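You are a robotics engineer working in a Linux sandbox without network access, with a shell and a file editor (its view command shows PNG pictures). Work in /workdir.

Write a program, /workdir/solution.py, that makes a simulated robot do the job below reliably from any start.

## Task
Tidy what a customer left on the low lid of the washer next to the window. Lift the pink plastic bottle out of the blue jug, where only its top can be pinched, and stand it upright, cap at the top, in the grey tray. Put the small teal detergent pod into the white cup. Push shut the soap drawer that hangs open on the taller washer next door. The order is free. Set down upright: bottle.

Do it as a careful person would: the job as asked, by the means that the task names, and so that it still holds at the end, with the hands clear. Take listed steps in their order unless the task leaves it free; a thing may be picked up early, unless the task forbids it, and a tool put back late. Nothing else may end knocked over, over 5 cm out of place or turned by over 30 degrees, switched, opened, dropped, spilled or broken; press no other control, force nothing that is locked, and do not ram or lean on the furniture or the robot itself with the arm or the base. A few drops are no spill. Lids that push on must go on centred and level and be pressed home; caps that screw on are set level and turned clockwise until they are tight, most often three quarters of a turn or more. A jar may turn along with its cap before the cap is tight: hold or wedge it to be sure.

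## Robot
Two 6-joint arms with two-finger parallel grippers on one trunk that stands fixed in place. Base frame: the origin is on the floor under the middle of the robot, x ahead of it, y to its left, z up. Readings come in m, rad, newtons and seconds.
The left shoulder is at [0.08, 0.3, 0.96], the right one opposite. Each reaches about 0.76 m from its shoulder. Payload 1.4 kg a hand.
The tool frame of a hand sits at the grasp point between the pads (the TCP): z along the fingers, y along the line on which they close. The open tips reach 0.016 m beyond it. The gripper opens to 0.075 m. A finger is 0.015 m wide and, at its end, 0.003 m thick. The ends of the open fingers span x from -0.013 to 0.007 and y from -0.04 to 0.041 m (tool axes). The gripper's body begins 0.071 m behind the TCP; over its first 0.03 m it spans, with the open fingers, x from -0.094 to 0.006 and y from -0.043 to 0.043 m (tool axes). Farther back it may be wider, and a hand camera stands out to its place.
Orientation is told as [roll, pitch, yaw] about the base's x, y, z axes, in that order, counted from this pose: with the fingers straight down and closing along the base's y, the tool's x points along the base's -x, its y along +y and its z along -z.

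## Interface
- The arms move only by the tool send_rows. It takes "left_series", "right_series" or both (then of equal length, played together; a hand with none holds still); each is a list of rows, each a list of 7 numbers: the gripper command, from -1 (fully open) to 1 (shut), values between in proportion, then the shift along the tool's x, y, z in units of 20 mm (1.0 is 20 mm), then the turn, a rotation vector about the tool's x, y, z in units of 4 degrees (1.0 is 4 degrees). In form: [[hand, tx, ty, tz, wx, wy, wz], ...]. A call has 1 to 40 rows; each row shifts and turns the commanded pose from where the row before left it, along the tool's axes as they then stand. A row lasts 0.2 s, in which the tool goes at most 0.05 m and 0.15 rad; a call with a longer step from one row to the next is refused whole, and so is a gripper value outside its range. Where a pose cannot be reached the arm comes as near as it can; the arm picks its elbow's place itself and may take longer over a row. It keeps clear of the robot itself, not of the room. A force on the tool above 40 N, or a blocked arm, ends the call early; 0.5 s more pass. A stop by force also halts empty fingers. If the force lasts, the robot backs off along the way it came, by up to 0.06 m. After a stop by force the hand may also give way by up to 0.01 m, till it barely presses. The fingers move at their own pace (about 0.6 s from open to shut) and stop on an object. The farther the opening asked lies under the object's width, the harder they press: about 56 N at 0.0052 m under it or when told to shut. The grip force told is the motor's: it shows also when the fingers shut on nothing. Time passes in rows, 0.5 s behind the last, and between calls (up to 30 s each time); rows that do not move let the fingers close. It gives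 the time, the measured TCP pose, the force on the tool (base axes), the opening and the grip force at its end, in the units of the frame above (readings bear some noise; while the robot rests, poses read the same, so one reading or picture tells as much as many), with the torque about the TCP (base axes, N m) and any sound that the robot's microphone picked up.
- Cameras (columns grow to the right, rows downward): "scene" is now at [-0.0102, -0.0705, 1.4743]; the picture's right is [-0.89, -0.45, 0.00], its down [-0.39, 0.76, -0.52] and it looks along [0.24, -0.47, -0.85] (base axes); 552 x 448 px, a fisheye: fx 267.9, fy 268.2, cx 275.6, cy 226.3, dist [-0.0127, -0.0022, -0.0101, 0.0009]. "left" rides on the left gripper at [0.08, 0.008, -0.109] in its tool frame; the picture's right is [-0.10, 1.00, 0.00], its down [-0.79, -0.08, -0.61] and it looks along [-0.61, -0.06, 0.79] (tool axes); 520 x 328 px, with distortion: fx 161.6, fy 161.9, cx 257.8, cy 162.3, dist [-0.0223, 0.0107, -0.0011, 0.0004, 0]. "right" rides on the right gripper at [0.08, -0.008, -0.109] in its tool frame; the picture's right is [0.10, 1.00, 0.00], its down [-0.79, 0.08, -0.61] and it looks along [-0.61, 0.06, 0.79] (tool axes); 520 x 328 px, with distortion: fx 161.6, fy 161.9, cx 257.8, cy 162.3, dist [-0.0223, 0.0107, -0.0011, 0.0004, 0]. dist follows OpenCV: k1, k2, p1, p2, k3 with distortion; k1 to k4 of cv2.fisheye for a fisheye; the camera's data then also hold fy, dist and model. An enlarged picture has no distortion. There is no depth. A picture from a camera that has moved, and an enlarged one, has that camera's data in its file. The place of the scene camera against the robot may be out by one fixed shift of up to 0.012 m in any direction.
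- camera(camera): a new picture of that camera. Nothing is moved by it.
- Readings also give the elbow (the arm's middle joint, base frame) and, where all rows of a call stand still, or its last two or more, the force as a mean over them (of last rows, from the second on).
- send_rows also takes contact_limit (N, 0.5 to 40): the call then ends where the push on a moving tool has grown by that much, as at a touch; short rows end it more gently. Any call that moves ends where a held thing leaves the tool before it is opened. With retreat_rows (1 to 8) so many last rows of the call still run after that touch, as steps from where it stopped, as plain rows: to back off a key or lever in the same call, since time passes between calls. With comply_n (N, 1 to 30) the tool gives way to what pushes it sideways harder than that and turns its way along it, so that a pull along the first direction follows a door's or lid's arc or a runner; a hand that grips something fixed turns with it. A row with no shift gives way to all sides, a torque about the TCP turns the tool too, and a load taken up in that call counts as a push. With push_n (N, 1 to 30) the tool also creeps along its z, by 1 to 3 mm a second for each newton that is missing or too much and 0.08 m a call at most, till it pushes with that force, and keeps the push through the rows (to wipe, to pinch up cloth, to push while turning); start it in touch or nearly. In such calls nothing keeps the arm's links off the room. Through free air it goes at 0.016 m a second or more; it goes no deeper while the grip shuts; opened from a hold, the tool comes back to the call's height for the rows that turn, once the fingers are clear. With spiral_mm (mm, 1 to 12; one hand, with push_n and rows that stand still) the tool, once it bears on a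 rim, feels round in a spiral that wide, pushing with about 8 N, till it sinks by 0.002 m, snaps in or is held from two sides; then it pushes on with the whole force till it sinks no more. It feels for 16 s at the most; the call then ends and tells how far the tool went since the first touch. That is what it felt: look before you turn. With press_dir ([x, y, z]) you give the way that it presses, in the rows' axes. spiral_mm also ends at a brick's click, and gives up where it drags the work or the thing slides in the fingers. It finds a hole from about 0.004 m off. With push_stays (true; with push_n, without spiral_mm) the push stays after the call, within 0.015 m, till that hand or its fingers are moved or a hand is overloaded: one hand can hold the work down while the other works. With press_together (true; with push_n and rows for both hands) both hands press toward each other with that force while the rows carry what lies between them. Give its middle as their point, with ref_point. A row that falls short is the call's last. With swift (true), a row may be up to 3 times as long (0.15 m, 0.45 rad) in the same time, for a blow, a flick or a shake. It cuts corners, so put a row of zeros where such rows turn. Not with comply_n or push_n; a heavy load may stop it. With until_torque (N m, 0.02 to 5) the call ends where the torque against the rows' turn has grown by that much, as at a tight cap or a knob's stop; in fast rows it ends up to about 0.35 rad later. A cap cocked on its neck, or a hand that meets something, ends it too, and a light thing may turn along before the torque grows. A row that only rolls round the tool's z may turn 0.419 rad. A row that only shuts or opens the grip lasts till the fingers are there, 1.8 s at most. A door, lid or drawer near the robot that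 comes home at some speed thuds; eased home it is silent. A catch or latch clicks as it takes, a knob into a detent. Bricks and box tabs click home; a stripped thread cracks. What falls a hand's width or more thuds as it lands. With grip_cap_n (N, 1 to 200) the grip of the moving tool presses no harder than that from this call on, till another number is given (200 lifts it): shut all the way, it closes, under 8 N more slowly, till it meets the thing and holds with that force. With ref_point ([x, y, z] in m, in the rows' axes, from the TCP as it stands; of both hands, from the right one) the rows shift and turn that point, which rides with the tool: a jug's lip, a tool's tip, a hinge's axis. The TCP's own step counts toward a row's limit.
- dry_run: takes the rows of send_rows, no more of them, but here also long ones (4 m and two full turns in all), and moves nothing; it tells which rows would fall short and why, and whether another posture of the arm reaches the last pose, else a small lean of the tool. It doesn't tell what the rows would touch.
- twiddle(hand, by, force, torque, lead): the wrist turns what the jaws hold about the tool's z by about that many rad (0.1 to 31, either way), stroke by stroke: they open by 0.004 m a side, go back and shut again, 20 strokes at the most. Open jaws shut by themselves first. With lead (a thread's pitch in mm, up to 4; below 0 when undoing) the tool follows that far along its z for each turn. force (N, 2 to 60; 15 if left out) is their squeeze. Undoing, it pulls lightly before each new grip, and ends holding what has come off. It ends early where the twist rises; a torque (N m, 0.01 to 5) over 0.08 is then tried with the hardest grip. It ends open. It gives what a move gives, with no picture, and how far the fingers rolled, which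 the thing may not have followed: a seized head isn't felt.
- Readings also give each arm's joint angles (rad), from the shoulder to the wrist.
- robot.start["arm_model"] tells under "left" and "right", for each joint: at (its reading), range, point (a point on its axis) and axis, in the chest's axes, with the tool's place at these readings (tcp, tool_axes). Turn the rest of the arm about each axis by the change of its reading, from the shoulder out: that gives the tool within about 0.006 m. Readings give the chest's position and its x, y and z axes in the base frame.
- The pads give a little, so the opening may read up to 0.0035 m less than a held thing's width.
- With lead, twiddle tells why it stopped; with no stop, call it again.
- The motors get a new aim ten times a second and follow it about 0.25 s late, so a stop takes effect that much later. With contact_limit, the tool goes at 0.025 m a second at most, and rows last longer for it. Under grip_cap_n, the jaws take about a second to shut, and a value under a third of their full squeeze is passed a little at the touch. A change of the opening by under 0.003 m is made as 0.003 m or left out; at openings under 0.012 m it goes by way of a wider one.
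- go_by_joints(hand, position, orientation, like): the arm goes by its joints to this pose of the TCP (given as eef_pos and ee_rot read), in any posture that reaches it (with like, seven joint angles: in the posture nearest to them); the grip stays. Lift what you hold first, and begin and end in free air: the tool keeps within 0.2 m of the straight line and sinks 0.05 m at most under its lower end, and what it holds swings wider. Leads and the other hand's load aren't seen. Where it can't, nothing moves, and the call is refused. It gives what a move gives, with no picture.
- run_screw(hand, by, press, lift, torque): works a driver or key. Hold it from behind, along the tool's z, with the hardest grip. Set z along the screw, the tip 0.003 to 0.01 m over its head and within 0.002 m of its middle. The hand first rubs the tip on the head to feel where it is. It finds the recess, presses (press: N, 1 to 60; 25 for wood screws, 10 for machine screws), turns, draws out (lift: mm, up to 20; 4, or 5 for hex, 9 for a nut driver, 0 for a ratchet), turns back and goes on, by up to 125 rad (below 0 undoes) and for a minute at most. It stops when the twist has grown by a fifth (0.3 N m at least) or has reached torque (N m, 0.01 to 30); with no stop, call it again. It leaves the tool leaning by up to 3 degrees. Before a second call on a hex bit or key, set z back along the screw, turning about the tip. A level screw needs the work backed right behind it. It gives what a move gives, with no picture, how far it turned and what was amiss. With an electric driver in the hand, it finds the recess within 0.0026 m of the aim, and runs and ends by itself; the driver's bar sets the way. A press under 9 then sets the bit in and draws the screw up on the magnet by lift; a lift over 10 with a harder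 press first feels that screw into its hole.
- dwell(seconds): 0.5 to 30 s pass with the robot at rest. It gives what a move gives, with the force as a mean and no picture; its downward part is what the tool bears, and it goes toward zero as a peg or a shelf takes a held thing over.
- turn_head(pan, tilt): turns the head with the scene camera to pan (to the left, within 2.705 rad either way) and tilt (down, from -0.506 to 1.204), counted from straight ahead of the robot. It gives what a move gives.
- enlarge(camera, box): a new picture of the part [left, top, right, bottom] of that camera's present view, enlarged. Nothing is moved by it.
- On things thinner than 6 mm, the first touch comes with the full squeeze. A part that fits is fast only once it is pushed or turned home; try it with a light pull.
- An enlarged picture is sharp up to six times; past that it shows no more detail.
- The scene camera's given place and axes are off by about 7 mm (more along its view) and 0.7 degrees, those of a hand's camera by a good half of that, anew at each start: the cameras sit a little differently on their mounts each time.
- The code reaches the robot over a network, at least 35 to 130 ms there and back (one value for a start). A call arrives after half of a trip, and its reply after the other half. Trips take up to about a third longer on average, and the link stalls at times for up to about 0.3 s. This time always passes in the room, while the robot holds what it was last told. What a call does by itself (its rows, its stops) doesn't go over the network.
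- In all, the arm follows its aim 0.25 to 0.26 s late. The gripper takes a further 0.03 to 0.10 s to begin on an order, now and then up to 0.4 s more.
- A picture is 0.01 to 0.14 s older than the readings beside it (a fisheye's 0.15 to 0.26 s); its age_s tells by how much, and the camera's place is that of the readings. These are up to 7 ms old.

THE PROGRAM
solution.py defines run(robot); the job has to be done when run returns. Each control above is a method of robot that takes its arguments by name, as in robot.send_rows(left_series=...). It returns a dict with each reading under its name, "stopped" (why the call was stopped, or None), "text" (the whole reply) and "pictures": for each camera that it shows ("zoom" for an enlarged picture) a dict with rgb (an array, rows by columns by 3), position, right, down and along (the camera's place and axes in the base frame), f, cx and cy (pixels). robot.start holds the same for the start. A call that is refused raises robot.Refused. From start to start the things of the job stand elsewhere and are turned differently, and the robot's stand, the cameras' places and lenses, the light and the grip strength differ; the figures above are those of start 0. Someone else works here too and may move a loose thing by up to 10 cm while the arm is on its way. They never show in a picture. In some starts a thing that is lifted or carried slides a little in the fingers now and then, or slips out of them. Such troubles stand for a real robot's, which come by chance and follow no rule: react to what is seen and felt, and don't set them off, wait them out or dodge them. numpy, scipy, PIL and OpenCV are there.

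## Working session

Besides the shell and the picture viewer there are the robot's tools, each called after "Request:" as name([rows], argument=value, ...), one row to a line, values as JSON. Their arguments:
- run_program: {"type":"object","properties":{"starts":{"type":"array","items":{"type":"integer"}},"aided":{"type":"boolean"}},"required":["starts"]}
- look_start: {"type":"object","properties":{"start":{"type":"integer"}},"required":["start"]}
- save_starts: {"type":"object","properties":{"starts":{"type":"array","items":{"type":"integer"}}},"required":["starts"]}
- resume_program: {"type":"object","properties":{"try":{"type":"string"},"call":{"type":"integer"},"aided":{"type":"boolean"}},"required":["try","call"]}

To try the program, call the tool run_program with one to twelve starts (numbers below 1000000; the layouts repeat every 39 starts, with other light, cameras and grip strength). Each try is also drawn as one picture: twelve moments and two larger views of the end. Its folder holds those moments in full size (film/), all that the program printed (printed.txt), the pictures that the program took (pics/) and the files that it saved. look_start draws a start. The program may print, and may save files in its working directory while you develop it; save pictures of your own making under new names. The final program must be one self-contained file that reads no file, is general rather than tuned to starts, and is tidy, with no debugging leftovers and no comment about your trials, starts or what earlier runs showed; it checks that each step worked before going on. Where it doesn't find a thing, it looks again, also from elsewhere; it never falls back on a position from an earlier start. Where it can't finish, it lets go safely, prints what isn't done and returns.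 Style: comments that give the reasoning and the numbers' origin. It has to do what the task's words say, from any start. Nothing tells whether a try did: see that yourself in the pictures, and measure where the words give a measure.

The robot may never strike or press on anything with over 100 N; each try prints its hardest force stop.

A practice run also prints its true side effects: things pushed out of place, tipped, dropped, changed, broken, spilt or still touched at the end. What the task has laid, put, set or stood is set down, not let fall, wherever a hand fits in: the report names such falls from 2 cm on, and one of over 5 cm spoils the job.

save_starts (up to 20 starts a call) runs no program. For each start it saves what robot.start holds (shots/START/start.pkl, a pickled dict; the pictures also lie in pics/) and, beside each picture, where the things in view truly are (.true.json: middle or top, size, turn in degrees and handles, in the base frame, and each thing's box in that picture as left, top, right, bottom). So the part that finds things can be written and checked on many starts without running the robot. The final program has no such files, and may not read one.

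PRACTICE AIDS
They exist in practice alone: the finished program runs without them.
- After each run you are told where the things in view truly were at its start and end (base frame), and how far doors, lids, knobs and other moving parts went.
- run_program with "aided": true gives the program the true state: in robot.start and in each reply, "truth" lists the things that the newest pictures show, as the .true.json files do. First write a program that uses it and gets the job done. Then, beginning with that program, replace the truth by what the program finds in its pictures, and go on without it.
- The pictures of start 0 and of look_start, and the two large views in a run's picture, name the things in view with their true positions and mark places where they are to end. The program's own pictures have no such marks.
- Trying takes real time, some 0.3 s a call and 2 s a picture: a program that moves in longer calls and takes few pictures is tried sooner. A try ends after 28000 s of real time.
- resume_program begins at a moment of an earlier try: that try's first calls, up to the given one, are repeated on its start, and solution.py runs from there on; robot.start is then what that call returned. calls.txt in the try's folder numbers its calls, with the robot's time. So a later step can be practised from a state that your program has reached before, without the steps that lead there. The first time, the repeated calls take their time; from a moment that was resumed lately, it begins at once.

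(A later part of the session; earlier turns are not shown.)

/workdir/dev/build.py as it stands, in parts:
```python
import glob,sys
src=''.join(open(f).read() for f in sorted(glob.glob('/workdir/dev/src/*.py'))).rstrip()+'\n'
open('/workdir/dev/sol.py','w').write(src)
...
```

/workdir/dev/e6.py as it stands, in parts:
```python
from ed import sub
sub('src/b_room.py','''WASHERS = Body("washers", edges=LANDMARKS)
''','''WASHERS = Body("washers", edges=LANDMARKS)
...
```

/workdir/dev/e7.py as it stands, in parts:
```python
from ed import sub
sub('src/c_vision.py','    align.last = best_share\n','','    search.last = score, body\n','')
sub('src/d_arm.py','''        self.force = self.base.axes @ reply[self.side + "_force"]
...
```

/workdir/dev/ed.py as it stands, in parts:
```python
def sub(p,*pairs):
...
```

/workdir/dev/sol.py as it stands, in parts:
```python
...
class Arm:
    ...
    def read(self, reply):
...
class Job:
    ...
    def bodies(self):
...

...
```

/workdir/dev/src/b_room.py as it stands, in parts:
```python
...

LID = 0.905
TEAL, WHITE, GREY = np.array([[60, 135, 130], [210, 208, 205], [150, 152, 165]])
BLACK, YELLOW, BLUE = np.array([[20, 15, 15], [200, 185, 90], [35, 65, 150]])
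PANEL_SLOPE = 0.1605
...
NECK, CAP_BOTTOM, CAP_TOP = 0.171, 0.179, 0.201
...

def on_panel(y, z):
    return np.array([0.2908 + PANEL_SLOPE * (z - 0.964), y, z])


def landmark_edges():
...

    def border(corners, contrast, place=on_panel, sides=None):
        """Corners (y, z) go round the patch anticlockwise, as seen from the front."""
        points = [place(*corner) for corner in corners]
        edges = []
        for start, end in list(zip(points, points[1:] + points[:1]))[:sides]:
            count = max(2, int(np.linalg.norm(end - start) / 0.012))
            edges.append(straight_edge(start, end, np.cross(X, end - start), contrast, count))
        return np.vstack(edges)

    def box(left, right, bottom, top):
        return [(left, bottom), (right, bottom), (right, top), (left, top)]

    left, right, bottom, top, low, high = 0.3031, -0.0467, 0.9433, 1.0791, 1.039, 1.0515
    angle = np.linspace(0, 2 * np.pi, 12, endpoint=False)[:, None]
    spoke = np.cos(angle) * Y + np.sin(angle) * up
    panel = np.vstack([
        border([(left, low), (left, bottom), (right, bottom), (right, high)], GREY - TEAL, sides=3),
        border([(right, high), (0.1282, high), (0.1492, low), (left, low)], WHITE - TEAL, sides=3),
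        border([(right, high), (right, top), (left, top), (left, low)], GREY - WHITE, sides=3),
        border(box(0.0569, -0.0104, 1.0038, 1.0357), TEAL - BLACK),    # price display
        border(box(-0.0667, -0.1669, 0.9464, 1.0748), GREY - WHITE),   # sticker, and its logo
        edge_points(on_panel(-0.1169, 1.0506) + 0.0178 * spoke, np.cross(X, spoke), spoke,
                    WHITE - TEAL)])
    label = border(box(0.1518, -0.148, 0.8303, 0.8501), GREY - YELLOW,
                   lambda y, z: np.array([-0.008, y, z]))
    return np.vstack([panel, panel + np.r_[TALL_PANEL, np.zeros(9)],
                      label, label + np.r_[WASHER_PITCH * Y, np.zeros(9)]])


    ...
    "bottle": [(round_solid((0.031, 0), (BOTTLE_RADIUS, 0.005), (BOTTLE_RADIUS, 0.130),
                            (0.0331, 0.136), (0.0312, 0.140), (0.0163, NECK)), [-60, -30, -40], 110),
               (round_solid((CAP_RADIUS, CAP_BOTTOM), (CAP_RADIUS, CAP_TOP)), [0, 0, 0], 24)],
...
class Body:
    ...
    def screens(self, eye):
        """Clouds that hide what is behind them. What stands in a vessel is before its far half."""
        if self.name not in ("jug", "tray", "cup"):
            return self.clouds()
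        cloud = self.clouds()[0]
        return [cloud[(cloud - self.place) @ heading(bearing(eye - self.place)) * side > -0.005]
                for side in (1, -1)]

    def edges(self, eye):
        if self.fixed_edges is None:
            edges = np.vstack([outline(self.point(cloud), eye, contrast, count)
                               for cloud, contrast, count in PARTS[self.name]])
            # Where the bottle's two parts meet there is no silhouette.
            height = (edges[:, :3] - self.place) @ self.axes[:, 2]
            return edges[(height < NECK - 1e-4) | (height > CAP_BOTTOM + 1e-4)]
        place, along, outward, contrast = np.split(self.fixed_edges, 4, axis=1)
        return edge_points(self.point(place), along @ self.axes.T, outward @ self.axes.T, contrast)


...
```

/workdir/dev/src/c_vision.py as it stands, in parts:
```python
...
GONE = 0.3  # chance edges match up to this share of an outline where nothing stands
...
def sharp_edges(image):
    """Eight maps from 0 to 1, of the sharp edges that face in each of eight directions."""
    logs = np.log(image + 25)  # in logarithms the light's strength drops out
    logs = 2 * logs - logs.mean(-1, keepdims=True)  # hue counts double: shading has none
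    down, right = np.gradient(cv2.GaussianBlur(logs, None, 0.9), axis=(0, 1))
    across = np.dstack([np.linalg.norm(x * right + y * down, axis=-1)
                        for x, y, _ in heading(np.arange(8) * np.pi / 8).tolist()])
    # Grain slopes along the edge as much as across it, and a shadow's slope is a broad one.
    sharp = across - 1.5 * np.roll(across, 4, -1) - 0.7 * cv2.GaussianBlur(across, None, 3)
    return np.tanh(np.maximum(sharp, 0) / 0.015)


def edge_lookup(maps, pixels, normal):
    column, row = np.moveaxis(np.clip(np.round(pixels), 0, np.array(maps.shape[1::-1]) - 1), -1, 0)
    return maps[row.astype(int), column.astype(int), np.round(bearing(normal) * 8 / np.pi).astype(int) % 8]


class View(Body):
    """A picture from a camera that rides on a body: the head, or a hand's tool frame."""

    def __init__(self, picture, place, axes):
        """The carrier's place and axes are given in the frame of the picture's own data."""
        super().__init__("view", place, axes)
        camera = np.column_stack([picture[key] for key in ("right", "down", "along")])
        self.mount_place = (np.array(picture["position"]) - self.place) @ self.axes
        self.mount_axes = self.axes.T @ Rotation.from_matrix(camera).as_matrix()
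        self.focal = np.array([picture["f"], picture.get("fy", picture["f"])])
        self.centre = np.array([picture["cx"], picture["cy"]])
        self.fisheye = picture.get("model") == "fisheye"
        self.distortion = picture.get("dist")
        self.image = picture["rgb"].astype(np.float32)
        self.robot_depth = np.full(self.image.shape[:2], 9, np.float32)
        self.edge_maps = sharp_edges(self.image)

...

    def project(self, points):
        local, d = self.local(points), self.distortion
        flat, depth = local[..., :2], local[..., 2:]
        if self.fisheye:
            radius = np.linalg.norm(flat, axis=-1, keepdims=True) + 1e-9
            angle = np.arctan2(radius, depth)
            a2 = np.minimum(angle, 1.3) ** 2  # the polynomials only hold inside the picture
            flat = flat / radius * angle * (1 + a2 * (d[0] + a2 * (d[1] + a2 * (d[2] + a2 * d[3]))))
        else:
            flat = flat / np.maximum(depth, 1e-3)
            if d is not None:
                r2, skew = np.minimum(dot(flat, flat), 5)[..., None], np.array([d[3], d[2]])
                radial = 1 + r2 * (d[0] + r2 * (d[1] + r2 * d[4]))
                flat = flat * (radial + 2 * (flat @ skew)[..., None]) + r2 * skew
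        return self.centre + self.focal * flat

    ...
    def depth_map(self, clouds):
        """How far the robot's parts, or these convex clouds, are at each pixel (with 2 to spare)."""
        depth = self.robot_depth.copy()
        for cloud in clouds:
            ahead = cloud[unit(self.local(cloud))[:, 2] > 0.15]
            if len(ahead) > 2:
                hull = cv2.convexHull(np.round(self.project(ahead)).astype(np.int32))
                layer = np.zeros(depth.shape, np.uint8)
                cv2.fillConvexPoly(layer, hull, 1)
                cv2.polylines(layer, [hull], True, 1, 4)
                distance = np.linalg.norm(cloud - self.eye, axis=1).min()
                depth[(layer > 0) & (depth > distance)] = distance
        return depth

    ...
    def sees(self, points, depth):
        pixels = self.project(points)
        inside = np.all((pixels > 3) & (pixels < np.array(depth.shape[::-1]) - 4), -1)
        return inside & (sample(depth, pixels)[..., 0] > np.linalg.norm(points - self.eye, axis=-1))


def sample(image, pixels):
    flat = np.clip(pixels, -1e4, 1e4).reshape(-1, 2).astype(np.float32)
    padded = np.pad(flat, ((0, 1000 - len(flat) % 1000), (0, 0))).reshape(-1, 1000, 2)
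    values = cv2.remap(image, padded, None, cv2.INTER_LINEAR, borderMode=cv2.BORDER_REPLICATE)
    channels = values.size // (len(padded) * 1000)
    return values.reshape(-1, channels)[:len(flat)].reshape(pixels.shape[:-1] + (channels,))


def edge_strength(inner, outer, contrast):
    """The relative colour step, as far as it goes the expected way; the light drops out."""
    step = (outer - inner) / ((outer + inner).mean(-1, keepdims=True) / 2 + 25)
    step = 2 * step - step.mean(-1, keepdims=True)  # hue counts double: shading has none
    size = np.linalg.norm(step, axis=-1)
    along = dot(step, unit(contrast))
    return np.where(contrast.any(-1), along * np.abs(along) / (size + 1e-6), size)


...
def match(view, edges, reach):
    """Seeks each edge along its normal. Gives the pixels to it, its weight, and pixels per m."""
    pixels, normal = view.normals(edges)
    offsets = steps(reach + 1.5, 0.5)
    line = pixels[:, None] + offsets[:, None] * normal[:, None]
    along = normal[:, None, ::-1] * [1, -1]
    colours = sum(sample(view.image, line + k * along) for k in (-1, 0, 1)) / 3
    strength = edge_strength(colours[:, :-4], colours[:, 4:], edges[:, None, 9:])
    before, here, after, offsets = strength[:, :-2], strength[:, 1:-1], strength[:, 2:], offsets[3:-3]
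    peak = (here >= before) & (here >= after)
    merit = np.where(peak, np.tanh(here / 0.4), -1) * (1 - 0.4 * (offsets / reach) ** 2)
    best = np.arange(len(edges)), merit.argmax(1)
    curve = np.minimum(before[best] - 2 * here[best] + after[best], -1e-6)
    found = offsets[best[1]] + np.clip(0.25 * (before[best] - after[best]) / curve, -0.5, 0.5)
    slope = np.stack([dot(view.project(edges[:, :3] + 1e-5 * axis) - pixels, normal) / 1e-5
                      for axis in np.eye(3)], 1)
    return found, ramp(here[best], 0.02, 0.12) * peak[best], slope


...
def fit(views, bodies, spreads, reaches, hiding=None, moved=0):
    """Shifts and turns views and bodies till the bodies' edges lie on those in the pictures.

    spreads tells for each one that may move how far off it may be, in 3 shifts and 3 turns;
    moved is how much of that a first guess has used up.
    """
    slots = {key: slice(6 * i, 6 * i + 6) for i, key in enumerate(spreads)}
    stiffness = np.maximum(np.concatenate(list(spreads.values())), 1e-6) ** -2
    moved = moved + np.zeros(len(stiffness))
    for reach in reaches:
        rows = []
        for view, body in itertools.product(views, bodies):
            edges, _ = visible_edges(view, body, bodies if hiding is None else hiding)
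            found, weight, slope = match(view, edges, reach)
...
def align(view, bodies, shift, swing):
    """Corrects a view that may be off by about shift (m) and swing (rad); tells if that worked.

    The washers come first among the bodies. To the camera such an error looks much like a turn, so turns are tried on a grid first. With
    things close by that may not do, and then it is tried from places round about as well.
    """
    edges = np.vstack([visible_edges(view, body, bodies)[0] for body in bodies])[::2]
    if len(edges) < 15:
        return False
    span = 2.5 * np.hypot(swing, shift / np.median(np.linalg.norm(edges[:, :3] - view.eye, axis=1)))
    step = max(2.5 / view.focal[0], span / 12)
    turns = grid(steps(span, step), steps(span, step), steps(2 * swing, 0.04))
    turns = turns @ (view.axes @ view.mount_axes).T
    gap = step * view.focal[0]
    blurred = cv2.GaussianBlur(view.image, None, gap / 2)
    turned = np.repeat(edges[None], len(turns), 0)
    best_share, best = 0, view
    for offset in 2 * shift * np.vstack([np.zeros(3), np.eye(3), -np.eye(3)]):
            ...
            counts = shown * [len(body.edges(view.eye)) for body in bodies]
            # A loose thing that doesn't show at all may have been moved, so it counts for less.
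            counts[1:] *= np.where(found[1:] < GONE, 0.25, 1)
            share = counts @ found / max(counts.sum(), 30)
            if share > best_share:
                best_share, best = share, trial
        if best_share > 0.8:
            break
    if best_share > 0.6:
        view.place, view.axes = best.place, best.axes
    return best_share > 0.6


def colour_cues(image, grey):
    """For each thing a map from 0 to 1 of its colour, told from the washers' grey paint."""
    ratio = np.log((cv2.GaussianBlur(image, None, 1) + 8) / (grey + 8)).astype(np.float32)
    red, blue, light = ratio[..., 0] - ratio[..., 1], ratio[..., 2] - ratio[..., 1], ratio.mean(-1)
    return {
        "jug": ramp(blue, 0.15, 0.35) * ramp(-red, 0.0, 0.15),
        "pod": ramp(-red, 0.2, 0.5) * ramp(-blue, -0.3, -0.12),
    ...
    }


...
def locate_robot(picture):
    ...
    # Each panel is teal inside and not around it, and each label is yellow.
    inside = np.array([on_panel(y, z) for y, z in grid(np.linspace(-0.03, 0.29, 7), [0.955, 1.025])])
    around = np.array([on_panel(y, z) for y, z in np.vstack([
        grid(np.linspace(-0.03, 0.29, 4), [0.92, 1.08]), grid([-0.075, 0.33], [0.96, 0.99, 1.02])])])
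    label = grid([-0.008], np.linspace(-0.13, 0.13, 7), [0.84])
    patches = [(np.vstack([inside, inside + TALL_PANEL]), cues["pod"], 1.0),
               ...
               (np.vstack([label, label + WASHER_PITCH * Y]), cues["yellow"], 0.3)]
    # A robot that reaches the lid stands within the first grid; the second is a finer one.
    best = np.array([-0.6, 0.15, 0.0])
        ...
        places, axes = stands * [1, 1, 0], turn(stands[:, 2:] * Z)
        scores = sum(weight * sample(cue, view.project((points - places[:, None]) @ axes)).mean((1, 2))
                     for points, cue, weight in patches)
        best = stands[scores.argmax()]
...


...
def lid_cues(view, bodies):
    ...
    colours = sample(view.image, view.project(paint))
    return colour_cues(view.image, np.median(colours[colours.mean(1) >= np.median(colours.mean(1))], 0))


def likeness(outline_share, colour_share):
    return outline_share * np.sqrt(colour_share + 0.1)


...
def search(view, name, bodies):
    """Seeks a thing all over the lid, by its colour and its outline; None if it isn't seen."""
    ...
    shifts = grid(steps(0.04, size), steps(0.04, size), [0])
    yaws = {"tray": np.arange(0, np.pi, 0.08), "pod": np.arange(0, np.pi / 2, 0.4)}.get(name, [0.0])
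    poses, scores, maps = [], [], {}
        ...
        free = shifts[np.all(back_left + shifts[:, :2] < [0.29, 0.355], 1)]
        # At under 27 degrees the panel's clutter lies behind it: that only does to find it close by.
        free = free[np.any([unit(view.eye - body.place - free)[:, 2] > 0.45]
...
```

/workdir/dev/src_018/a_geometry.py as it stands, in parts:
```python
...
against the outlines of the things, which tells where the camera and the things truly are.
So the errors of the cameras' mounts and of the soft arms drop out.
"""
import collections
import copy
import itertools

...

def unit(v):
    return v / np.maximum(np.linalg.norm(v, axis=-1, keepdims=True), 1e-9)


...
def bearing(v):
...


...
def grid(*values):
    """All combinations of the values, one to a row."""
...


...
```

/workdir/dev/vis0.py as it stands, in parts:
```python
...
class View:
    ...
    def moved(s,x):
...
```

```bash
cd /workdir/dev; cp -r src src_021; cat > e8.py <<'EOF'
from ed import sub
sub('src/a_geometry.py',
'''So the errors of the cameras' mounts and of the soft arms drop out.
''','''So the errors of the cameras' mounts and of the soft arms drop out.

The job is a loop: draw the arms in, look at everything, and do one of the steps that the pictures
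show to be left. That checks each step, and also answers a slip or a thing that someone has moved.
''')
sub('src/b_room.py',
'''        border([(left, low), (left, bottom), (right, bottom), (right, high)], GREY - TEAL, sides=3),
        border([(right, high), (0.1282, high), (0.1492, low), (left, low)], WHITE - TEAL, sides=3),
        border([(right, high), (right, top), (left, top), (left, low)], GREY - WHITE, sides=3),''',
'''        # The teal field, its stepped border with the white band above, and that band.
        border([(left, low), (left, bottom), (right, bottom), (right, high)], GREY - TEAL, 3),
        border([(right, high), (0.1282, high), (0.1492, low), (left, low)], WHITE - TEAL, 3),
        border([(right, high), (right, top), (left, top), (left, low)], GREY - WHITE, 3),''',
'place=on_panel, sides=None','sides=4, place=on_panel',
'''                   lambda y, z: np.array([-0.008, y, z]))''','''                   place=lambda y, z: np.array([-0.008, y, z]))''',
'''def on_panel(y, z):
''','''def on_panel(y, z):
    """A point on the low washer's control panel, which leans back."""
''',
'''                            (0.0331, 0.136), (0.0312, 0.140), (0.0163, NECK)), [-60, -30, -40], 110),''',
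'''                            (0.0331, 0.136), (0.0312, 0.140), (0.0163, NECK)), GREY - PINK, 110),''',
'''TEAL, WHITE, GREY = np.array([[60, 135, 130], [210, 208, 205], [150, 152, 165]])
BLACK, YELLOW, BLUE = np.array([[20, 15, 15], [200, 185, 90], [35, 65, 150]])''',
'''WHITE, GREY, BLACK = np.array([[210, 208, 205], [150, 152, 165], [20, 15, 15]])
TEAL, YELLOW, BLUE, PINK = np.array([[60, 135, 130], [200, 185, 90],
                                     [35, 65, 150], [210, 182, 205]])''',
'''LID = 0.905
''','''LID = 0.905  # the height of the low lid
''',
'''        """Clouds that hide what is behind them. What stands in a vessel is before its far half."""''',
'''        """Clouds that hide what is behind them; a vessel's halves, as things stand between."""''',
'''    def edges(self, eye):
''','''    def edges(self, eye):
        """The edge points that a camera at the eye should see."""
''')
sub('src/c_vision.py',
('''    column, row = np.moveaxis(np.clip(np.round(pixels)''','''class View'''),
'''    """What the maps of sharp_edges hold at these pixels, for edges that face this way."""
    inside = np.clip(np.round(pixels), 0, np.array(maps.shape[1::-1]) - 1).astype(int)
    facing = np.round(bearing(normal) * 8 / np.pi).astype(int) % 8
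    return maps[inside[..., 1], inside[..., 0], facing]


''',
'''        self.robot_depth = np.full(self.image.shape[:2], 9, np.float32)''','''        self.robot_depth = np.full(self.image.shape[:2], 9, np.float32)  # 9 m: nothing in the way''',
'''    def project(self, points):
''','''    def project(self, points):
        """Pixels of points, by OpenCV's lens models."""
''',
'''            flat = flat / radius * angle * (1 + a2 * (d[0] + a2 * (d[1] + a2 * (d[2] + a2 * d[3]))))''',
'''            radial = 1 + a2 * (d[0] + a2 * (d[1] + a2 * (d[2] + a2 * d[3])))
            flat = flat / radius * angle * radial''',
'''        """How far the robot's parts, or these convex clouds, are at each pixel (with 2 to spare)."""''',
'''        """How far the robot or these convex clouds are at each pixel, with 2 pixels to spare."""''',
'''        return inside & (sample(depth, pixels)[..., 0] > np.linalg.norm(points - self.eye, axis=-1))''',
'''        return inside & (sample(depth, pixels)[..., 0] > norm(points - self.eye))''',
'''def sample(image, pixels):
''','''def sample(image, pixels):
    """The image's values between its pixels; in rows of 1000, as OpenCV limits a map's size."""
''',
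'''    """The relative colour step, as far as it goes the expected way; the light drops out."""''',
'''    """The colour step as far as it goes the expected way, relative to the brightness."""''',
'''    before, here, after, offsets = strength[:, :-2], strength[:, 1:-1], strength[:, 2:], offsets[3:-3]
    peak =''','''    # The strongest peak wins, near ones with some favour; a parabola gives its exact place.
    before, here, after = strength[:, :-2], strength[:, 1:-1], strength[:, 2:]
    offsets = offsets[3:-3]
    peak =''',
'''    moved is how much of that a first guess has used up.
''','''    moved is how much of that a first guess has used up. Each of reaches makes one round, in which
    the edges are sought so many pixels to each side.
''',
'''    The washers come first among the bodies. To the camera such an error looks much like a turn, so turns are tried on a grid first. With
    things close by that may not do, and then it is tried from places round about as well.
''','''    The washers come first among the bodies. To the camera any such error looks much like a turn,
    so turns are tried on a grid first. With things close by that may not do, and then it is tried
    from places round about as well. A true match finds at least twice the edges that chance does.
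''',
'''    span = 2.5 * np.hypot(swing, shift / np.median(np.linalg.norm(edges[:, :3] - view.eye, axis=1)))''',
'''    span = 2.5 * np.hypot(swing, shift / np.median(norm(edges[:, :3] - view.eye)))''',
'best_share > 0.6','best_share > 2 * GONE',
'''    """For each thing a map from 0 to 1 of its colour, told from the washers' grey paint."""''',
'''    """For each thing a map from 0 to 1 of its colour.

    The limits are logarithms of ratios to the washers' grey paint in the same picture, so the
    light's strength and the camera's colour cast drop out.
    """''',
'''    red, blue, light = ratio[..., 0] - ratio[..., 1], ratio[..., 2] - ratio[..., 1], ratio.mean(-1)''',
'''    red, blue = ratio[..., 0] - ratio[..., 1], ratio[..., 2] - ratio[..., 1]
    light = ratio.mean(-1)''',
('''    inside = np.array([on_panel(y, z) for y, z in grid(np.linspace(-0.03''','''    label = grid([-0.008]'''),
'''    inside = grid(np.linspace(-0.03, 0.29, 7), [0.955, 1.025])
    around = np.vstack([grid(np.linspace(-0.03, 0.29, 4), [0.92, 1.08]),
                        grid([-0.075, 0.33], [0.96, 0.99, 1.02])])
    inside, around = (np.array([on_panel(y, z) for y, z in spots]) for spots in (inside, around))
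''',
'''    # A robot that reaches the lid stands within the first grid; the second is a finer one.''',
'''    # The first grid of x, y and heading spans the stands from which both the lid and the drawer
    # are in reach; the second is a finer one about its best.''',
'''        scores = sum(weight * sample(cue, view.project((points - places[:, None]) @ axes)).mean((1, 2))
                     for points, cue, weight in patches)''',
'''        scores = np.zeros(len(stands))
        for points, cue, weight in patches:
            pixels = view.project((points - places[:, None]) @ axes)
            scores += weight * sample(cue, pixels).mean((1, 2))''',
'''    return colour_cues(view.image, np.median(colours[colours.mean(1) >= np.median(colours.mean(1))], 0))''',
'''    unshaded = colours[colours.mean(1) >= np.median(colours.mean(1))]
    return colour_cues(view.image, np.median(unshaded, 0))''',
'''def likeness(outline_share, colour_share):
''','''def likeness(outline_share, colour_share):
    """The outline counts for more than the colour, which glare can wash out."""
''',
'''        # At under 27 degrees the panel's clutter lies behind it: that only does to find it close by.''',
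'''        # Seen at under 27 degrees it has the panel's clutter behind it, which can pass for it.
        # Such a view is only trusted within 5 cm of where the thing was.''',
'''    yaws = {"tray": np.arange(0, np.pi, 0.08), "pod": np.arange(0, np.pi / 2, 0.4)}.get(name, [0.0])''',
'''    yaws = {"tray": np.arange(0, np.pi, 0.08), "pod": np.arange(0, np.pi / 2, 0.4)}.get(name, [0])''')
sub('src/a_geometry.py','''def unit(v):
    return v / np.maximum(np.linalg.norm(v, axis=-1, keepdims=True), 1e-9)
''','''def norm(v):
    return np.linalg.NORM(v, axis=-1)


def unit(v):
    return v / np.maximum(norm(v), 1e-9)[..., None]
''')
# np.linalg.norm(x[, axis=1|-1]) -> norm(x)
import re,glob
for f in glob.glob('src/*.py'):
    s=open(f).read(); key='np.linalg.norm('
    while key in s:
        i=s.rindex(key); j=i+len(key); d=1
        while d: d+={'(':1,')':-1}.get(s[j],0); j+=1
        arg=s[i+len(key):j-1]; keep='keepdims' in arg
        if not re.search(r', axis=',arg): print('no axis:',arg.replace('\n',' ')[:70])
        s=s[:i]+'norm('+re.sub(r', axis=-?1(, keepdims=True)?$','',arg)+')'+('[..., None]' if keep else '')+s[j:]
    open(f,'w').write(s.replace('NORM(','norm('))
EOF
python e8.py; python build.py; awk 'length>100{print FILENAME":"FNR": "$0}' src/*.py | cut -c5-
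```

```text
no axis: body.place - view.eye
no axis: end - start
no axis: turn_vector(axes.T @ goal_axes)
no axis: place - goal_place
no axis: self.things["cup"].place - self.homes["cup"]
no axis: place - arm.pivot
no axis: self.things[name].place - body.place
no axis: cloud - arm.pivot
no axis:                          np.cross(body.place - known.place, unit(known
d_arm.py:66:     return signed_distance(np.hypot(local[..., 0], local[..., 1]) - np.interp(height, heights, radii),
d_arm.py:71:     """Tool axes with a level closing line; the fingers point that way, pitch up from straight down."""
d_arm.py:122:         """The tool's place and axes; and shoulder, elbow, kink, two wrist joints and swing motor."""
d_arm.py:164:                          & (np.abs(wrist - upper - bend - FOREARM_KINK) < 1.45) & (np.abs(way) < 2.45)
d_arm.py:183:         slope = np.column_stack([miss(-1e-5 * each) - miss(1e-5 * each) for each in np.eye(9)]) / 2e-5
d_arm.py:223:         """What the arm hides from the head, with 12 mm to spare for what isn't known of its pose."""
d_arm.py:288:             reply = self.robot.send_rows(**{self.side + "_series": rows[first:first + 40]}, **options)
d_arm.py:347:         """Friction and weight leave the arm off its aim, so the aim is led on by what is missing."""
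e_plan.py:30:     return place[:, None] - back * axes[:, None, :, 2] + rise * Z, turn(-tilt * left) @ axes[:, None]
e_plan.py:41:     """The pose from which the hand's camera best looks down on points; its view is in the tool frame.
e_plan.py:43:     A rolled hand holds the camera out to the side, which gets it 15 cm farther than beneath the hand.
e_plan.py:56:                + 0.5 * (sight[:, 2] - 0.28) ** 2 + 0.1 * hidden(cloud) + 0.01 * hidden(LANDMARKS[::20, :3]))
e_plan.py:66:     # Near the shoulder the hand has to slant; at the end it must be flat enough to clear the washer.
e_plan.py:80:     """The path to a pinch of the pod's sides; for want of reach, up to 1 cm short of their middle."""
e_plan.py:81:     swing, pitch, upright, short = grid(steps(1.2, 0.07), np.radians(np.arange(9, 55, 3)), [0, 0.5, 1],
e_plan.py:85:     place = pod.place + (POD_HEIGHT / 2 + 0.001) * Z - short[:, None] * heading(way) - axes @ POD_PAD
e_plan.py:101:     swing, pitch, roll, aside = grid(steps(0.7, 0.1), np.radians(np.arange(14, 60, 4)), steps(1.8, 0.2),
e_plan.py:111:                          0.003 * swing ** 2 + 0.01 * pitch ** 2 + 0.001 * roll ** 2 + 30 * aside ** 2,
e_plan.py:127:     tilted, by 50 degrees if that can be done, with its lower edge well inside: 14 mm off the middle.
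e_plan.py:133:     place = mouth + aside[:, None] * heading(way) - axes @ (pod.point(POD_HEIGHT / 2 * Z) * [1, 0, 1])
e_plan.py:145:     return there_and_back(arm.best_path(*approach(arm, place, axes, 0, 0.06, 0.08), penalty - depth + 0.02,
e_plan.py:158:     """The hand's pose that stands the held thing on this foot, with the fingers pointing that way."""
e_plan.py:180:     return arm.best_path(*(np.concatenate(pair, 1) for pair in zip(way_in, way_up)), penalty, margin,
e_plan.py:186:     return path if path.places is None else path._replace(places=path.places[::-1], axes=path.axes[::-1])
e_plan.py:231:                 worth = min(path.worth, plan_upright(arm, hold, feet, margins, carry.lowering).worth)
f_job.py:68:         """Each camera sits a few mm off its nominal place; the fingers' edges in its picture tell."""
f_job.py:75:         shifts = grid(steps(0.009, 0.001), steps(0.009, 0.001), steps(0.012, 0.003)) @ view.mount_axes.T
f_job.py:100:         fit([view], [WASHERS, *standing], {view: np.repeat([shift, swing], 3), **spreads}, (4, 3, 3))
f_job.py:111:             fit([view], [bottle], {bottle: [0.004, 0.001, 0.004, 0.01, 0.08, 0.01]}, (8, 5, 3), moved=guess)
f_job.py:118:         """Corrects a hand's pose by where the head sees its bottle; raised, it sees no landmarks."""
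f_job.py:120:         fit([view], [bottle], {bottle: np.repeat([0.006, 0.025], 3)}, (10, 8, 5, 3, 3), self.bodies())
f_job.py:129:         One stays put if enough of its outline shows, or it is found within slack of that line of sight.
f_job.py:149:                                     and likeness_of(view, known, self.bodies()) < 0.6 * FOUND[name]):
f_job.py:153:         """Deep in the cup the pod shows at the near rim; hanging in the mouth, it fills most of that."""
f_job.py:202:                 self.look_down(grid(np.linspace(0, 0.25, 4), y + steps(0.11, 0.11), [LID, LID + 0.06]))
f_job.py:274:             # Seen from low down against the window, glare and shadow shift an outline by up to 6 mm.
f_job.py:276:         # A bystander that goes missing is worth a new search once; after that it is the hand's shadow.
f_job.py:317:             return list(zip(path.places + aim.place - place + path.axes @ load.place - axes @ now.place,
f_job.py:359:         """Aimed a little too low and with no lead, the soft arm sinks till the floor bears the weight."""
f_job.py:364:         self.things[body.name] = Body(body.name, [*body.place[:2], floor_under(body.place, self.bodies())])
f_job.py:405:             arm.command([arm.leading(arm.solve(home + OVERSHOOT * X, axes)[0])], 0.01, contact_limit=force)
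f_job.py:419:             after = min(plan_pod_grasp(then, then.things["pod"]).room, plan_pod_release(then).room, 0.015)
f_job.py:515:             worths += [plan_lift(arm, "bottle", *spots()).worth - 0.012 for arm, spots in options[2:]]
```

```bash
cd /workdir/dev; ls; wc -l src/*.py; cat src/a_geometry.py src/b_room.py
```

```text
__pycache__
ba.pkl
ba.py
build.py
cands.pkl
crop.py
dat.py
e1.py
e2.py
e3.py
e4.py
e5.py
e6.py
e7.py
e8.py
ed.py
fake.py
faults_off.py
faults_off2.py
fing.py
hook.py
kin.py
lib0.py
m.png
m1.png
mask.py
mkset.py
mont.py
o1.txt
o2.txt
pm.py
podhold.pkl
pose.pkl
reach.py
rep.sh
rev.pkl
show.py
snap.py
sol.py
src
src_012
src_014
src_016
src_018
src_021
t1.py
t2.py
t3.py
t4.py
t5.py
t6.py
table.py
truth.py
u1.py
u10.py
u11.py
u12.py
u13.py
u2.py
u3.py
u4.py
u5.py
u6.py
u7.py
u8.py
u9.py
v1.py
v2.py
v3.py
v4.py
v5.py
v6.py
vis0.py
w1.py
w2.py
w3.py
w4.py
x1.py
x2.py
x3.py
x4.py
x5.py
x6.py
x7.py
x8.py
x9.py
  121 src/a_geometry.py
  142 src/b_room.py
  449 src/c_vision.py
  417 src/d_arm.py
  235 src/e_plan.py
  571 src/f_job.py
 1935 total
"""Tidy the low washer: drawer shut, pod into the cup, bottle out of the jug into the tray.

All work is done in the washer's frame: the origin lies on the floor under the low washer's
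door, x points into the washer, y to the left, z up. The printed control panels are fixed
landmarks in that frame. Every picture, of the head or of a hand, is matched against them and
against the outlines of the things, which tells where the camera and the things truly are.
So the errors of the cameras' mounts and of the soft arms drop out.

The job is a loop: draw the arms in, look at everything, and do one of the steps that the pictures
show to be left. That checks each step, and also answers a slip or a thing that someone has moved.
"""
import collections
import copy
import itertools

import cv2
import numpy as np
from scipy.spatial.transform import Rotation

X, Y, Z = np.eye(3)


class Trouble(Exception):
    """A step went otherwise than planned; the job looks again and plans anew."""


# ---------------------------------------------------------------------------------------------
# Geometry

def norm(v):
    return np.linalg.norm(v, axis=-1)


def unit(v):
    return v / np.maximum(norm(v), 1e-9)[..., None]


def dot(a, b):
    return (a * b).sum(-1)


def heading(angle):
    """Level unit vectors."""
    return np.stack([np.cos(angle), np.sin(angle), np.zeros_like(angle)], -1)


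def bearing(v):
    return np.arctan2(v[..., 1], v[..., 0])


def turn(vector):
    """Rotation matrices of rotation vectors."""
    vector = np.asarray(vector, float)
    return Rotation.from_rotvec(vector.reshape(-1, 3)).as_matrix().reshape(vector.shape + (3,))


def turn_vector(matrix):
    return Rotation.from_matrix(matrix).as_rotvec()


def rotated(matrix, v):
    return (matrix @ np.asarray(v)[..., None])[..., 0]


def grid(*values):
    """All combinations of the values, one to a row."""
    return np.stack(np.meshgrid(*values, indexing="ij"), -1).reshape(-1, len(values))


def steps(half, step):
    """Values from about -half to half."""
    count = int(round(half / step))
    return step * np.arange(-count, count + 1)


def ramp(value, low, high):
    return np.clip((value - low) / (high - low), 0, 1)


def round_solid(*profile):
    """Points on a solid of revolution about z, from (radius, height) pairs."""
    around = heading(np.linspace(0, 2 * np.pi, 36, endpoint=False))
    return np.vstack([radius * around + height * Z for radius, height in profile])


def square_solid(*profile):
    """Points on a solid with rounded corners, from (half x, half y, corner radius, height)."""
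    around = heading(np.radians(grid([0, 90, 180, 270], [1, 23, 45, 67, 89]).sum(1)))
    return np.vstack([np.sign(around) * [x - corner, y - corner, 0] + corner * around + height * Z
                      for x, y, corner, height in profile])


# An edge point is a row of 12 numbers: its place, the edge's direction, the way out of the
# patch that the edge bounds, and the step in RGB on going that way (zeros where any will do).

def edge_points(*columns):
    return np.concatenate(np.broadcast_arrays(*(np.asarray(c, float) for c in columns)), -1)


def straight_edge(start, end, outward, contrast, count):
    share = (np.arange(count)[:, None] + 0.5) / count
    return edge_points(start + share * (end - start), unit(end - start), outward, contrast)


def outline(cloud, eye, contrast, count):
    """Evenly spaced edge points on the silhouette of a convex cloud, as seen from the eye."""
    centre = cloud.mean(0)
    ahead = unit(centre - eye)
    across = unit(np.cross(ahead, [0.001, 0, 1]))
    rays = cloud - eye
    flat = rays @ np.column_stack([across, np.cross(ahead, across)])
    flat /= np.maximum(rays @ ahead, 1e-3)[:, None]
    hull = cv2.convexHull(flat.astype(np.float32), returnPoints=False)[:, 0]
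    hull = np.r_[hull, hull[0]]
    length = np.r_[0, np.cumsum(norm(np.diff(unit(rays[hull]), axis=0)))]
    along = np.interp((np.arange(count) + 0.5) / count * length[-1], length, np.arange(len(hull)))
    start, end = cloud[hull[along.astype(int)]], cloud[hull[along.astype(int) + 1]]
    points = start + (along % 1)[:, None] * (end - start)
    return edge_points(points, unit(end - start), unit(points - centre), contrast)


# ---------------------------------------------------------------------------------------------
# What the washers and the things look like. The lengths (m) and colours were measured in the
# cameras' pictures; the colours only give the direction of the step across an edge.

LID = 0.905  # the height of the low lid
WHITE, GREY, BLACK = np.array([[210, 208, 205], [150, 152, 165], [20, 15, 15]])
TEAL, YELLOW, BLUE, PINK = np.array([[60, 135, 130], [200, 185, 90],
                                     [35, 65, 150], [210, 182, 205]])
PANEL_SLOPE = 0.1605
TALL_PANEL = np.array([-0.2902, 0.5492, -0.037])  # the tall washer's panel from the low one's
WASHER_PITCH = 0.69

JUG_HEIGHT, JUG_RADIUS = 0.13, 0.046
CUP_HEIGHT, CUP_RADIUS = 0.085, 0.031
TRAY_HEIGHT, TRAY_HALF = 0.06, np.array([0.075, 0.095])
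POD_HEIGHT, POD_WIDTH = 0.019, 0.043
BOTTLE_RADIUS, CAP_RADIUS = 0.034, 0.018
NECK, CAP_BOTTOM, CAP_TOP = 0.171, 0.179, 0.201
CAP_MIDDLE = (CAP_BOTTOM + CAP_TOP) / 2
FLOOR_THICKNESS = 0.004  # of the jug and of the tray
DRAWER_SHUT = np.array([-0.022, 0.426, 0.756])  # the middle of its front's lower edge

# Boxes (low corner, high corner) that the arms keep out of.
FURNITURE = {
    "lid": ([-0.010, -0.345, 0], [1, 0.345, LID]),
    "tower": ([0.275, -0.345, 0], [1, 0.345, 1.18]),
    "coin tray": ([0.250, -0.290, 0], [1, -0.180, 0.98]),
    "tall washer": ([-0.015, 0.345, 0], [1, 2, 1.15]),
    "door": ([-0.085, -0.240, 0], [0, 0.240, 0.80]),
    "tall washer's door": ([-0.085, 0.450, 0], [0, 0.930, 0.75]),
    "window": ([-2, -1, 0], [1, -0.400, 2.5]),
}


def on_panel(y, z):
    """A point on the low washer's control panel, which leans back."""
    return np.array([0.2908 + PANEL_SLOPE * (z - 0.964), y, z])


def landmark_edges():
    """The borders of what is printed on the two washers."""
    up = unit(np.array([PANEL_SLOPE, 0, 1]))

    def border(corners, contrast, sides=4, place=on_panel):
        """Corners (y, z) go round the patch anticlockwise, as seen from the front."""
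        points = [place(*corner) for corner in corners]
        edges = []
        for start, end in list(zip(points, points[1:] + points[:1]))[:sides]:
            count = max(2, int(norm(end - start) / 0.012))
            edges.append(straight_edge(start, end, np.cross(X, end - start), contrast, count))
        return np.vstack(edges)

    def box(left, right, bottom, top):
        return [(left, bottom), (right, bottom), (right, top), (left, top)]

    left, right, bottom, top, low, high = 0.3031, -0.0467, 0.9433, 1.0791, 1.039, 1.0515
    angle = np.linspace(0, 2 * np.pi, 12, endpoint=False)[:, None]
    spoke = np.cos(angle) * Y + np.sin(angle) * up
    panel = np.vstack([
        # The teal field, its stepped border with the white band above, and that band.
        border([(left, low), (left, bottom), (right, bottom), (right, high)], GREY - TEAL, 3),
        border([(right, high), (0.1282, high), (0.1492, low), (left, low)], WHITE - TEAL, 3),
        border([(right, high), (right, top), (left, top), (left, low)], GREY - WHITE, 3),
        border(box(0.0569, -0.0104, 1.0038, 1.0357), TEAL - BLACK),    # price display
        border(box(-0.0667, -0.1669, 0.9464, 1.0748), GREY - WHITE),   # sticker, and its logo
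        edge_points(on_panel(-0.1169, 1.0506) + 0.0178 * spoke, np.cross(X, spoke), spoke,
                    WHITE - TEAL)])
    label = border(box(0.1518, -0.148, 0.8303, 0.8501), GREY - YELLOW,
                   place=lambda y, z: np.array([-0.008, y, z]))
    return np.vstack([panel, panel + np.r_[TALL_PANEL, np.zeros(9)],
                      label, label + np.r_[WASHER_PITCH * Y, np.zeros(9)]])


LANDMARKS = landmark_edges()

# The convex parts of each thing, from its foot: (points, colour step outward, edge points).
PARTS = {
    "jug": [(round_solid((0.038, 0), (JUG_RADIUS, JUG_HEIGHT)), GREY - BLUE, 60)],
    "cup": [(round_solid((0.025, 0), (CUP_RADIUS, CUP_HEIGHT)), [0, 0, 0], 56),
            (round_solid((CUP_RADIUS, CUP_HEIGHT)), [0, 0, 0], 24)],
    "pod": [(square_solid((0.015, 0.015, 0.007, 0.002), (0.020, 0.020, 0.008, 0.0095),
                          (0.018, 0.018, 0.008, 0.015), (0.012, 0.012, 0.007, POD_HEIGHT)),
             GREY - TEAL, 40)],
    "tray": [(square_solid((*TRAY_HALF - 0.004, 0.012, 0), (*TRAY_HALF, 0.012, TRAY_HEIGHT)),
              [0, 0, 0], 24),
             (square_solid((*TRAY_HALF - 0.001, 0.012, TRAY_HEIGHT)), [0, 0, 0], 72)],
    "bottle": [(round_solid((0.031, 0), (BOTTLE_RADIUS, 0.005), (BOTTLE_RADIUS, 0.130),
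                            (0.0331, 0.136), (0.0312, 0.140), (0.0163, NECK)), GREY - PINK, 110),
               (round_solid((CAP_RADIUS, CAP_BOTTOM), (CAP_RADIUS, CAP_TOP)), [0, 0, 0], 24)],
    "drawer": [(grid([0, 0.014], [-0.062, 0.062], [0, 0.095]), [0, 0, 0], 50),
               (grid([-0.019, 0], [-0.039, 0.039], [0.051, 0.057]), [0, 0, 0], 30)],
}


class Body:
    """Something rigid with a place and axes, which a fit may shift and turn."""

    def __init__(self, name, place=(0, 0, 0), axes=np.eye(3), edges=None):
        self.name, self.place, self.axes = name, np.array(place, float), np.array(axes)
        self.fixed_edges = edges

    @property
    def hinge(self):
        """What it turns about: the bottle about its cap, by which it is held."""
        return self.point(CAP_MIDDLE * Z) if self.name == "bottle" else self.place

    def nudge(self, step):
        rotation = turn(step[3:])
        self.place = self.hinge + step[:3] + rotation @ (self.place - self.hinge)
        self.axes = rotation @ self.axes

    def point(self, local):
        return self.place + np.asarray(local) @ self.axes.T

    def clouds(self):
        return [self.point(cloud) for cloud, _, _ in PARTS.get(self.name, [])]

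    def screens(self, eye):
        """Clouds that hide what is behind them; a vessel's halves, as things stand between."""
        if self.name not in ("jug", "tray", "cup"):
            return self.clouds()
        cloud = self.clouds()[0]
        return [cloud[(cloud - self.place) @ heading(bearing(eye - self.place)) * side > -0.005]
                for side in (1, -1)]

    def edges(self, eye):
        """The edge points that a camera at the eye should see."""
        if self.fixed_edges is None:
            edges = np.vstack([outline(self.point(cloud), eye, contrast, count)
                               for cloud, contrast, count in PARTS[self.name]])
            # Where the bottle's two parts meet there is no silhouette.
            height = (edges[:, :3] - self.place) @ self.axes[:, 2]
            return edges[(height < NECK - 1e-4) | (height > CAP_BOTTOM + 1e-4)]
        place, along, outward, contrast = np.split(self.fixed_edges, 4, axis=1)
        return edge_points(self.point(place), along @ self.axes.T, outward @ self.axes.T, contrast)


WASHERS = Body("washers", edges=LANDMARKS)
# Till the drawer is found, the arms keep clear of all that it could fill.
OPEN_DRAWER = Body("drawer", DRAWER_SHUT - 0.15 * X)
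```

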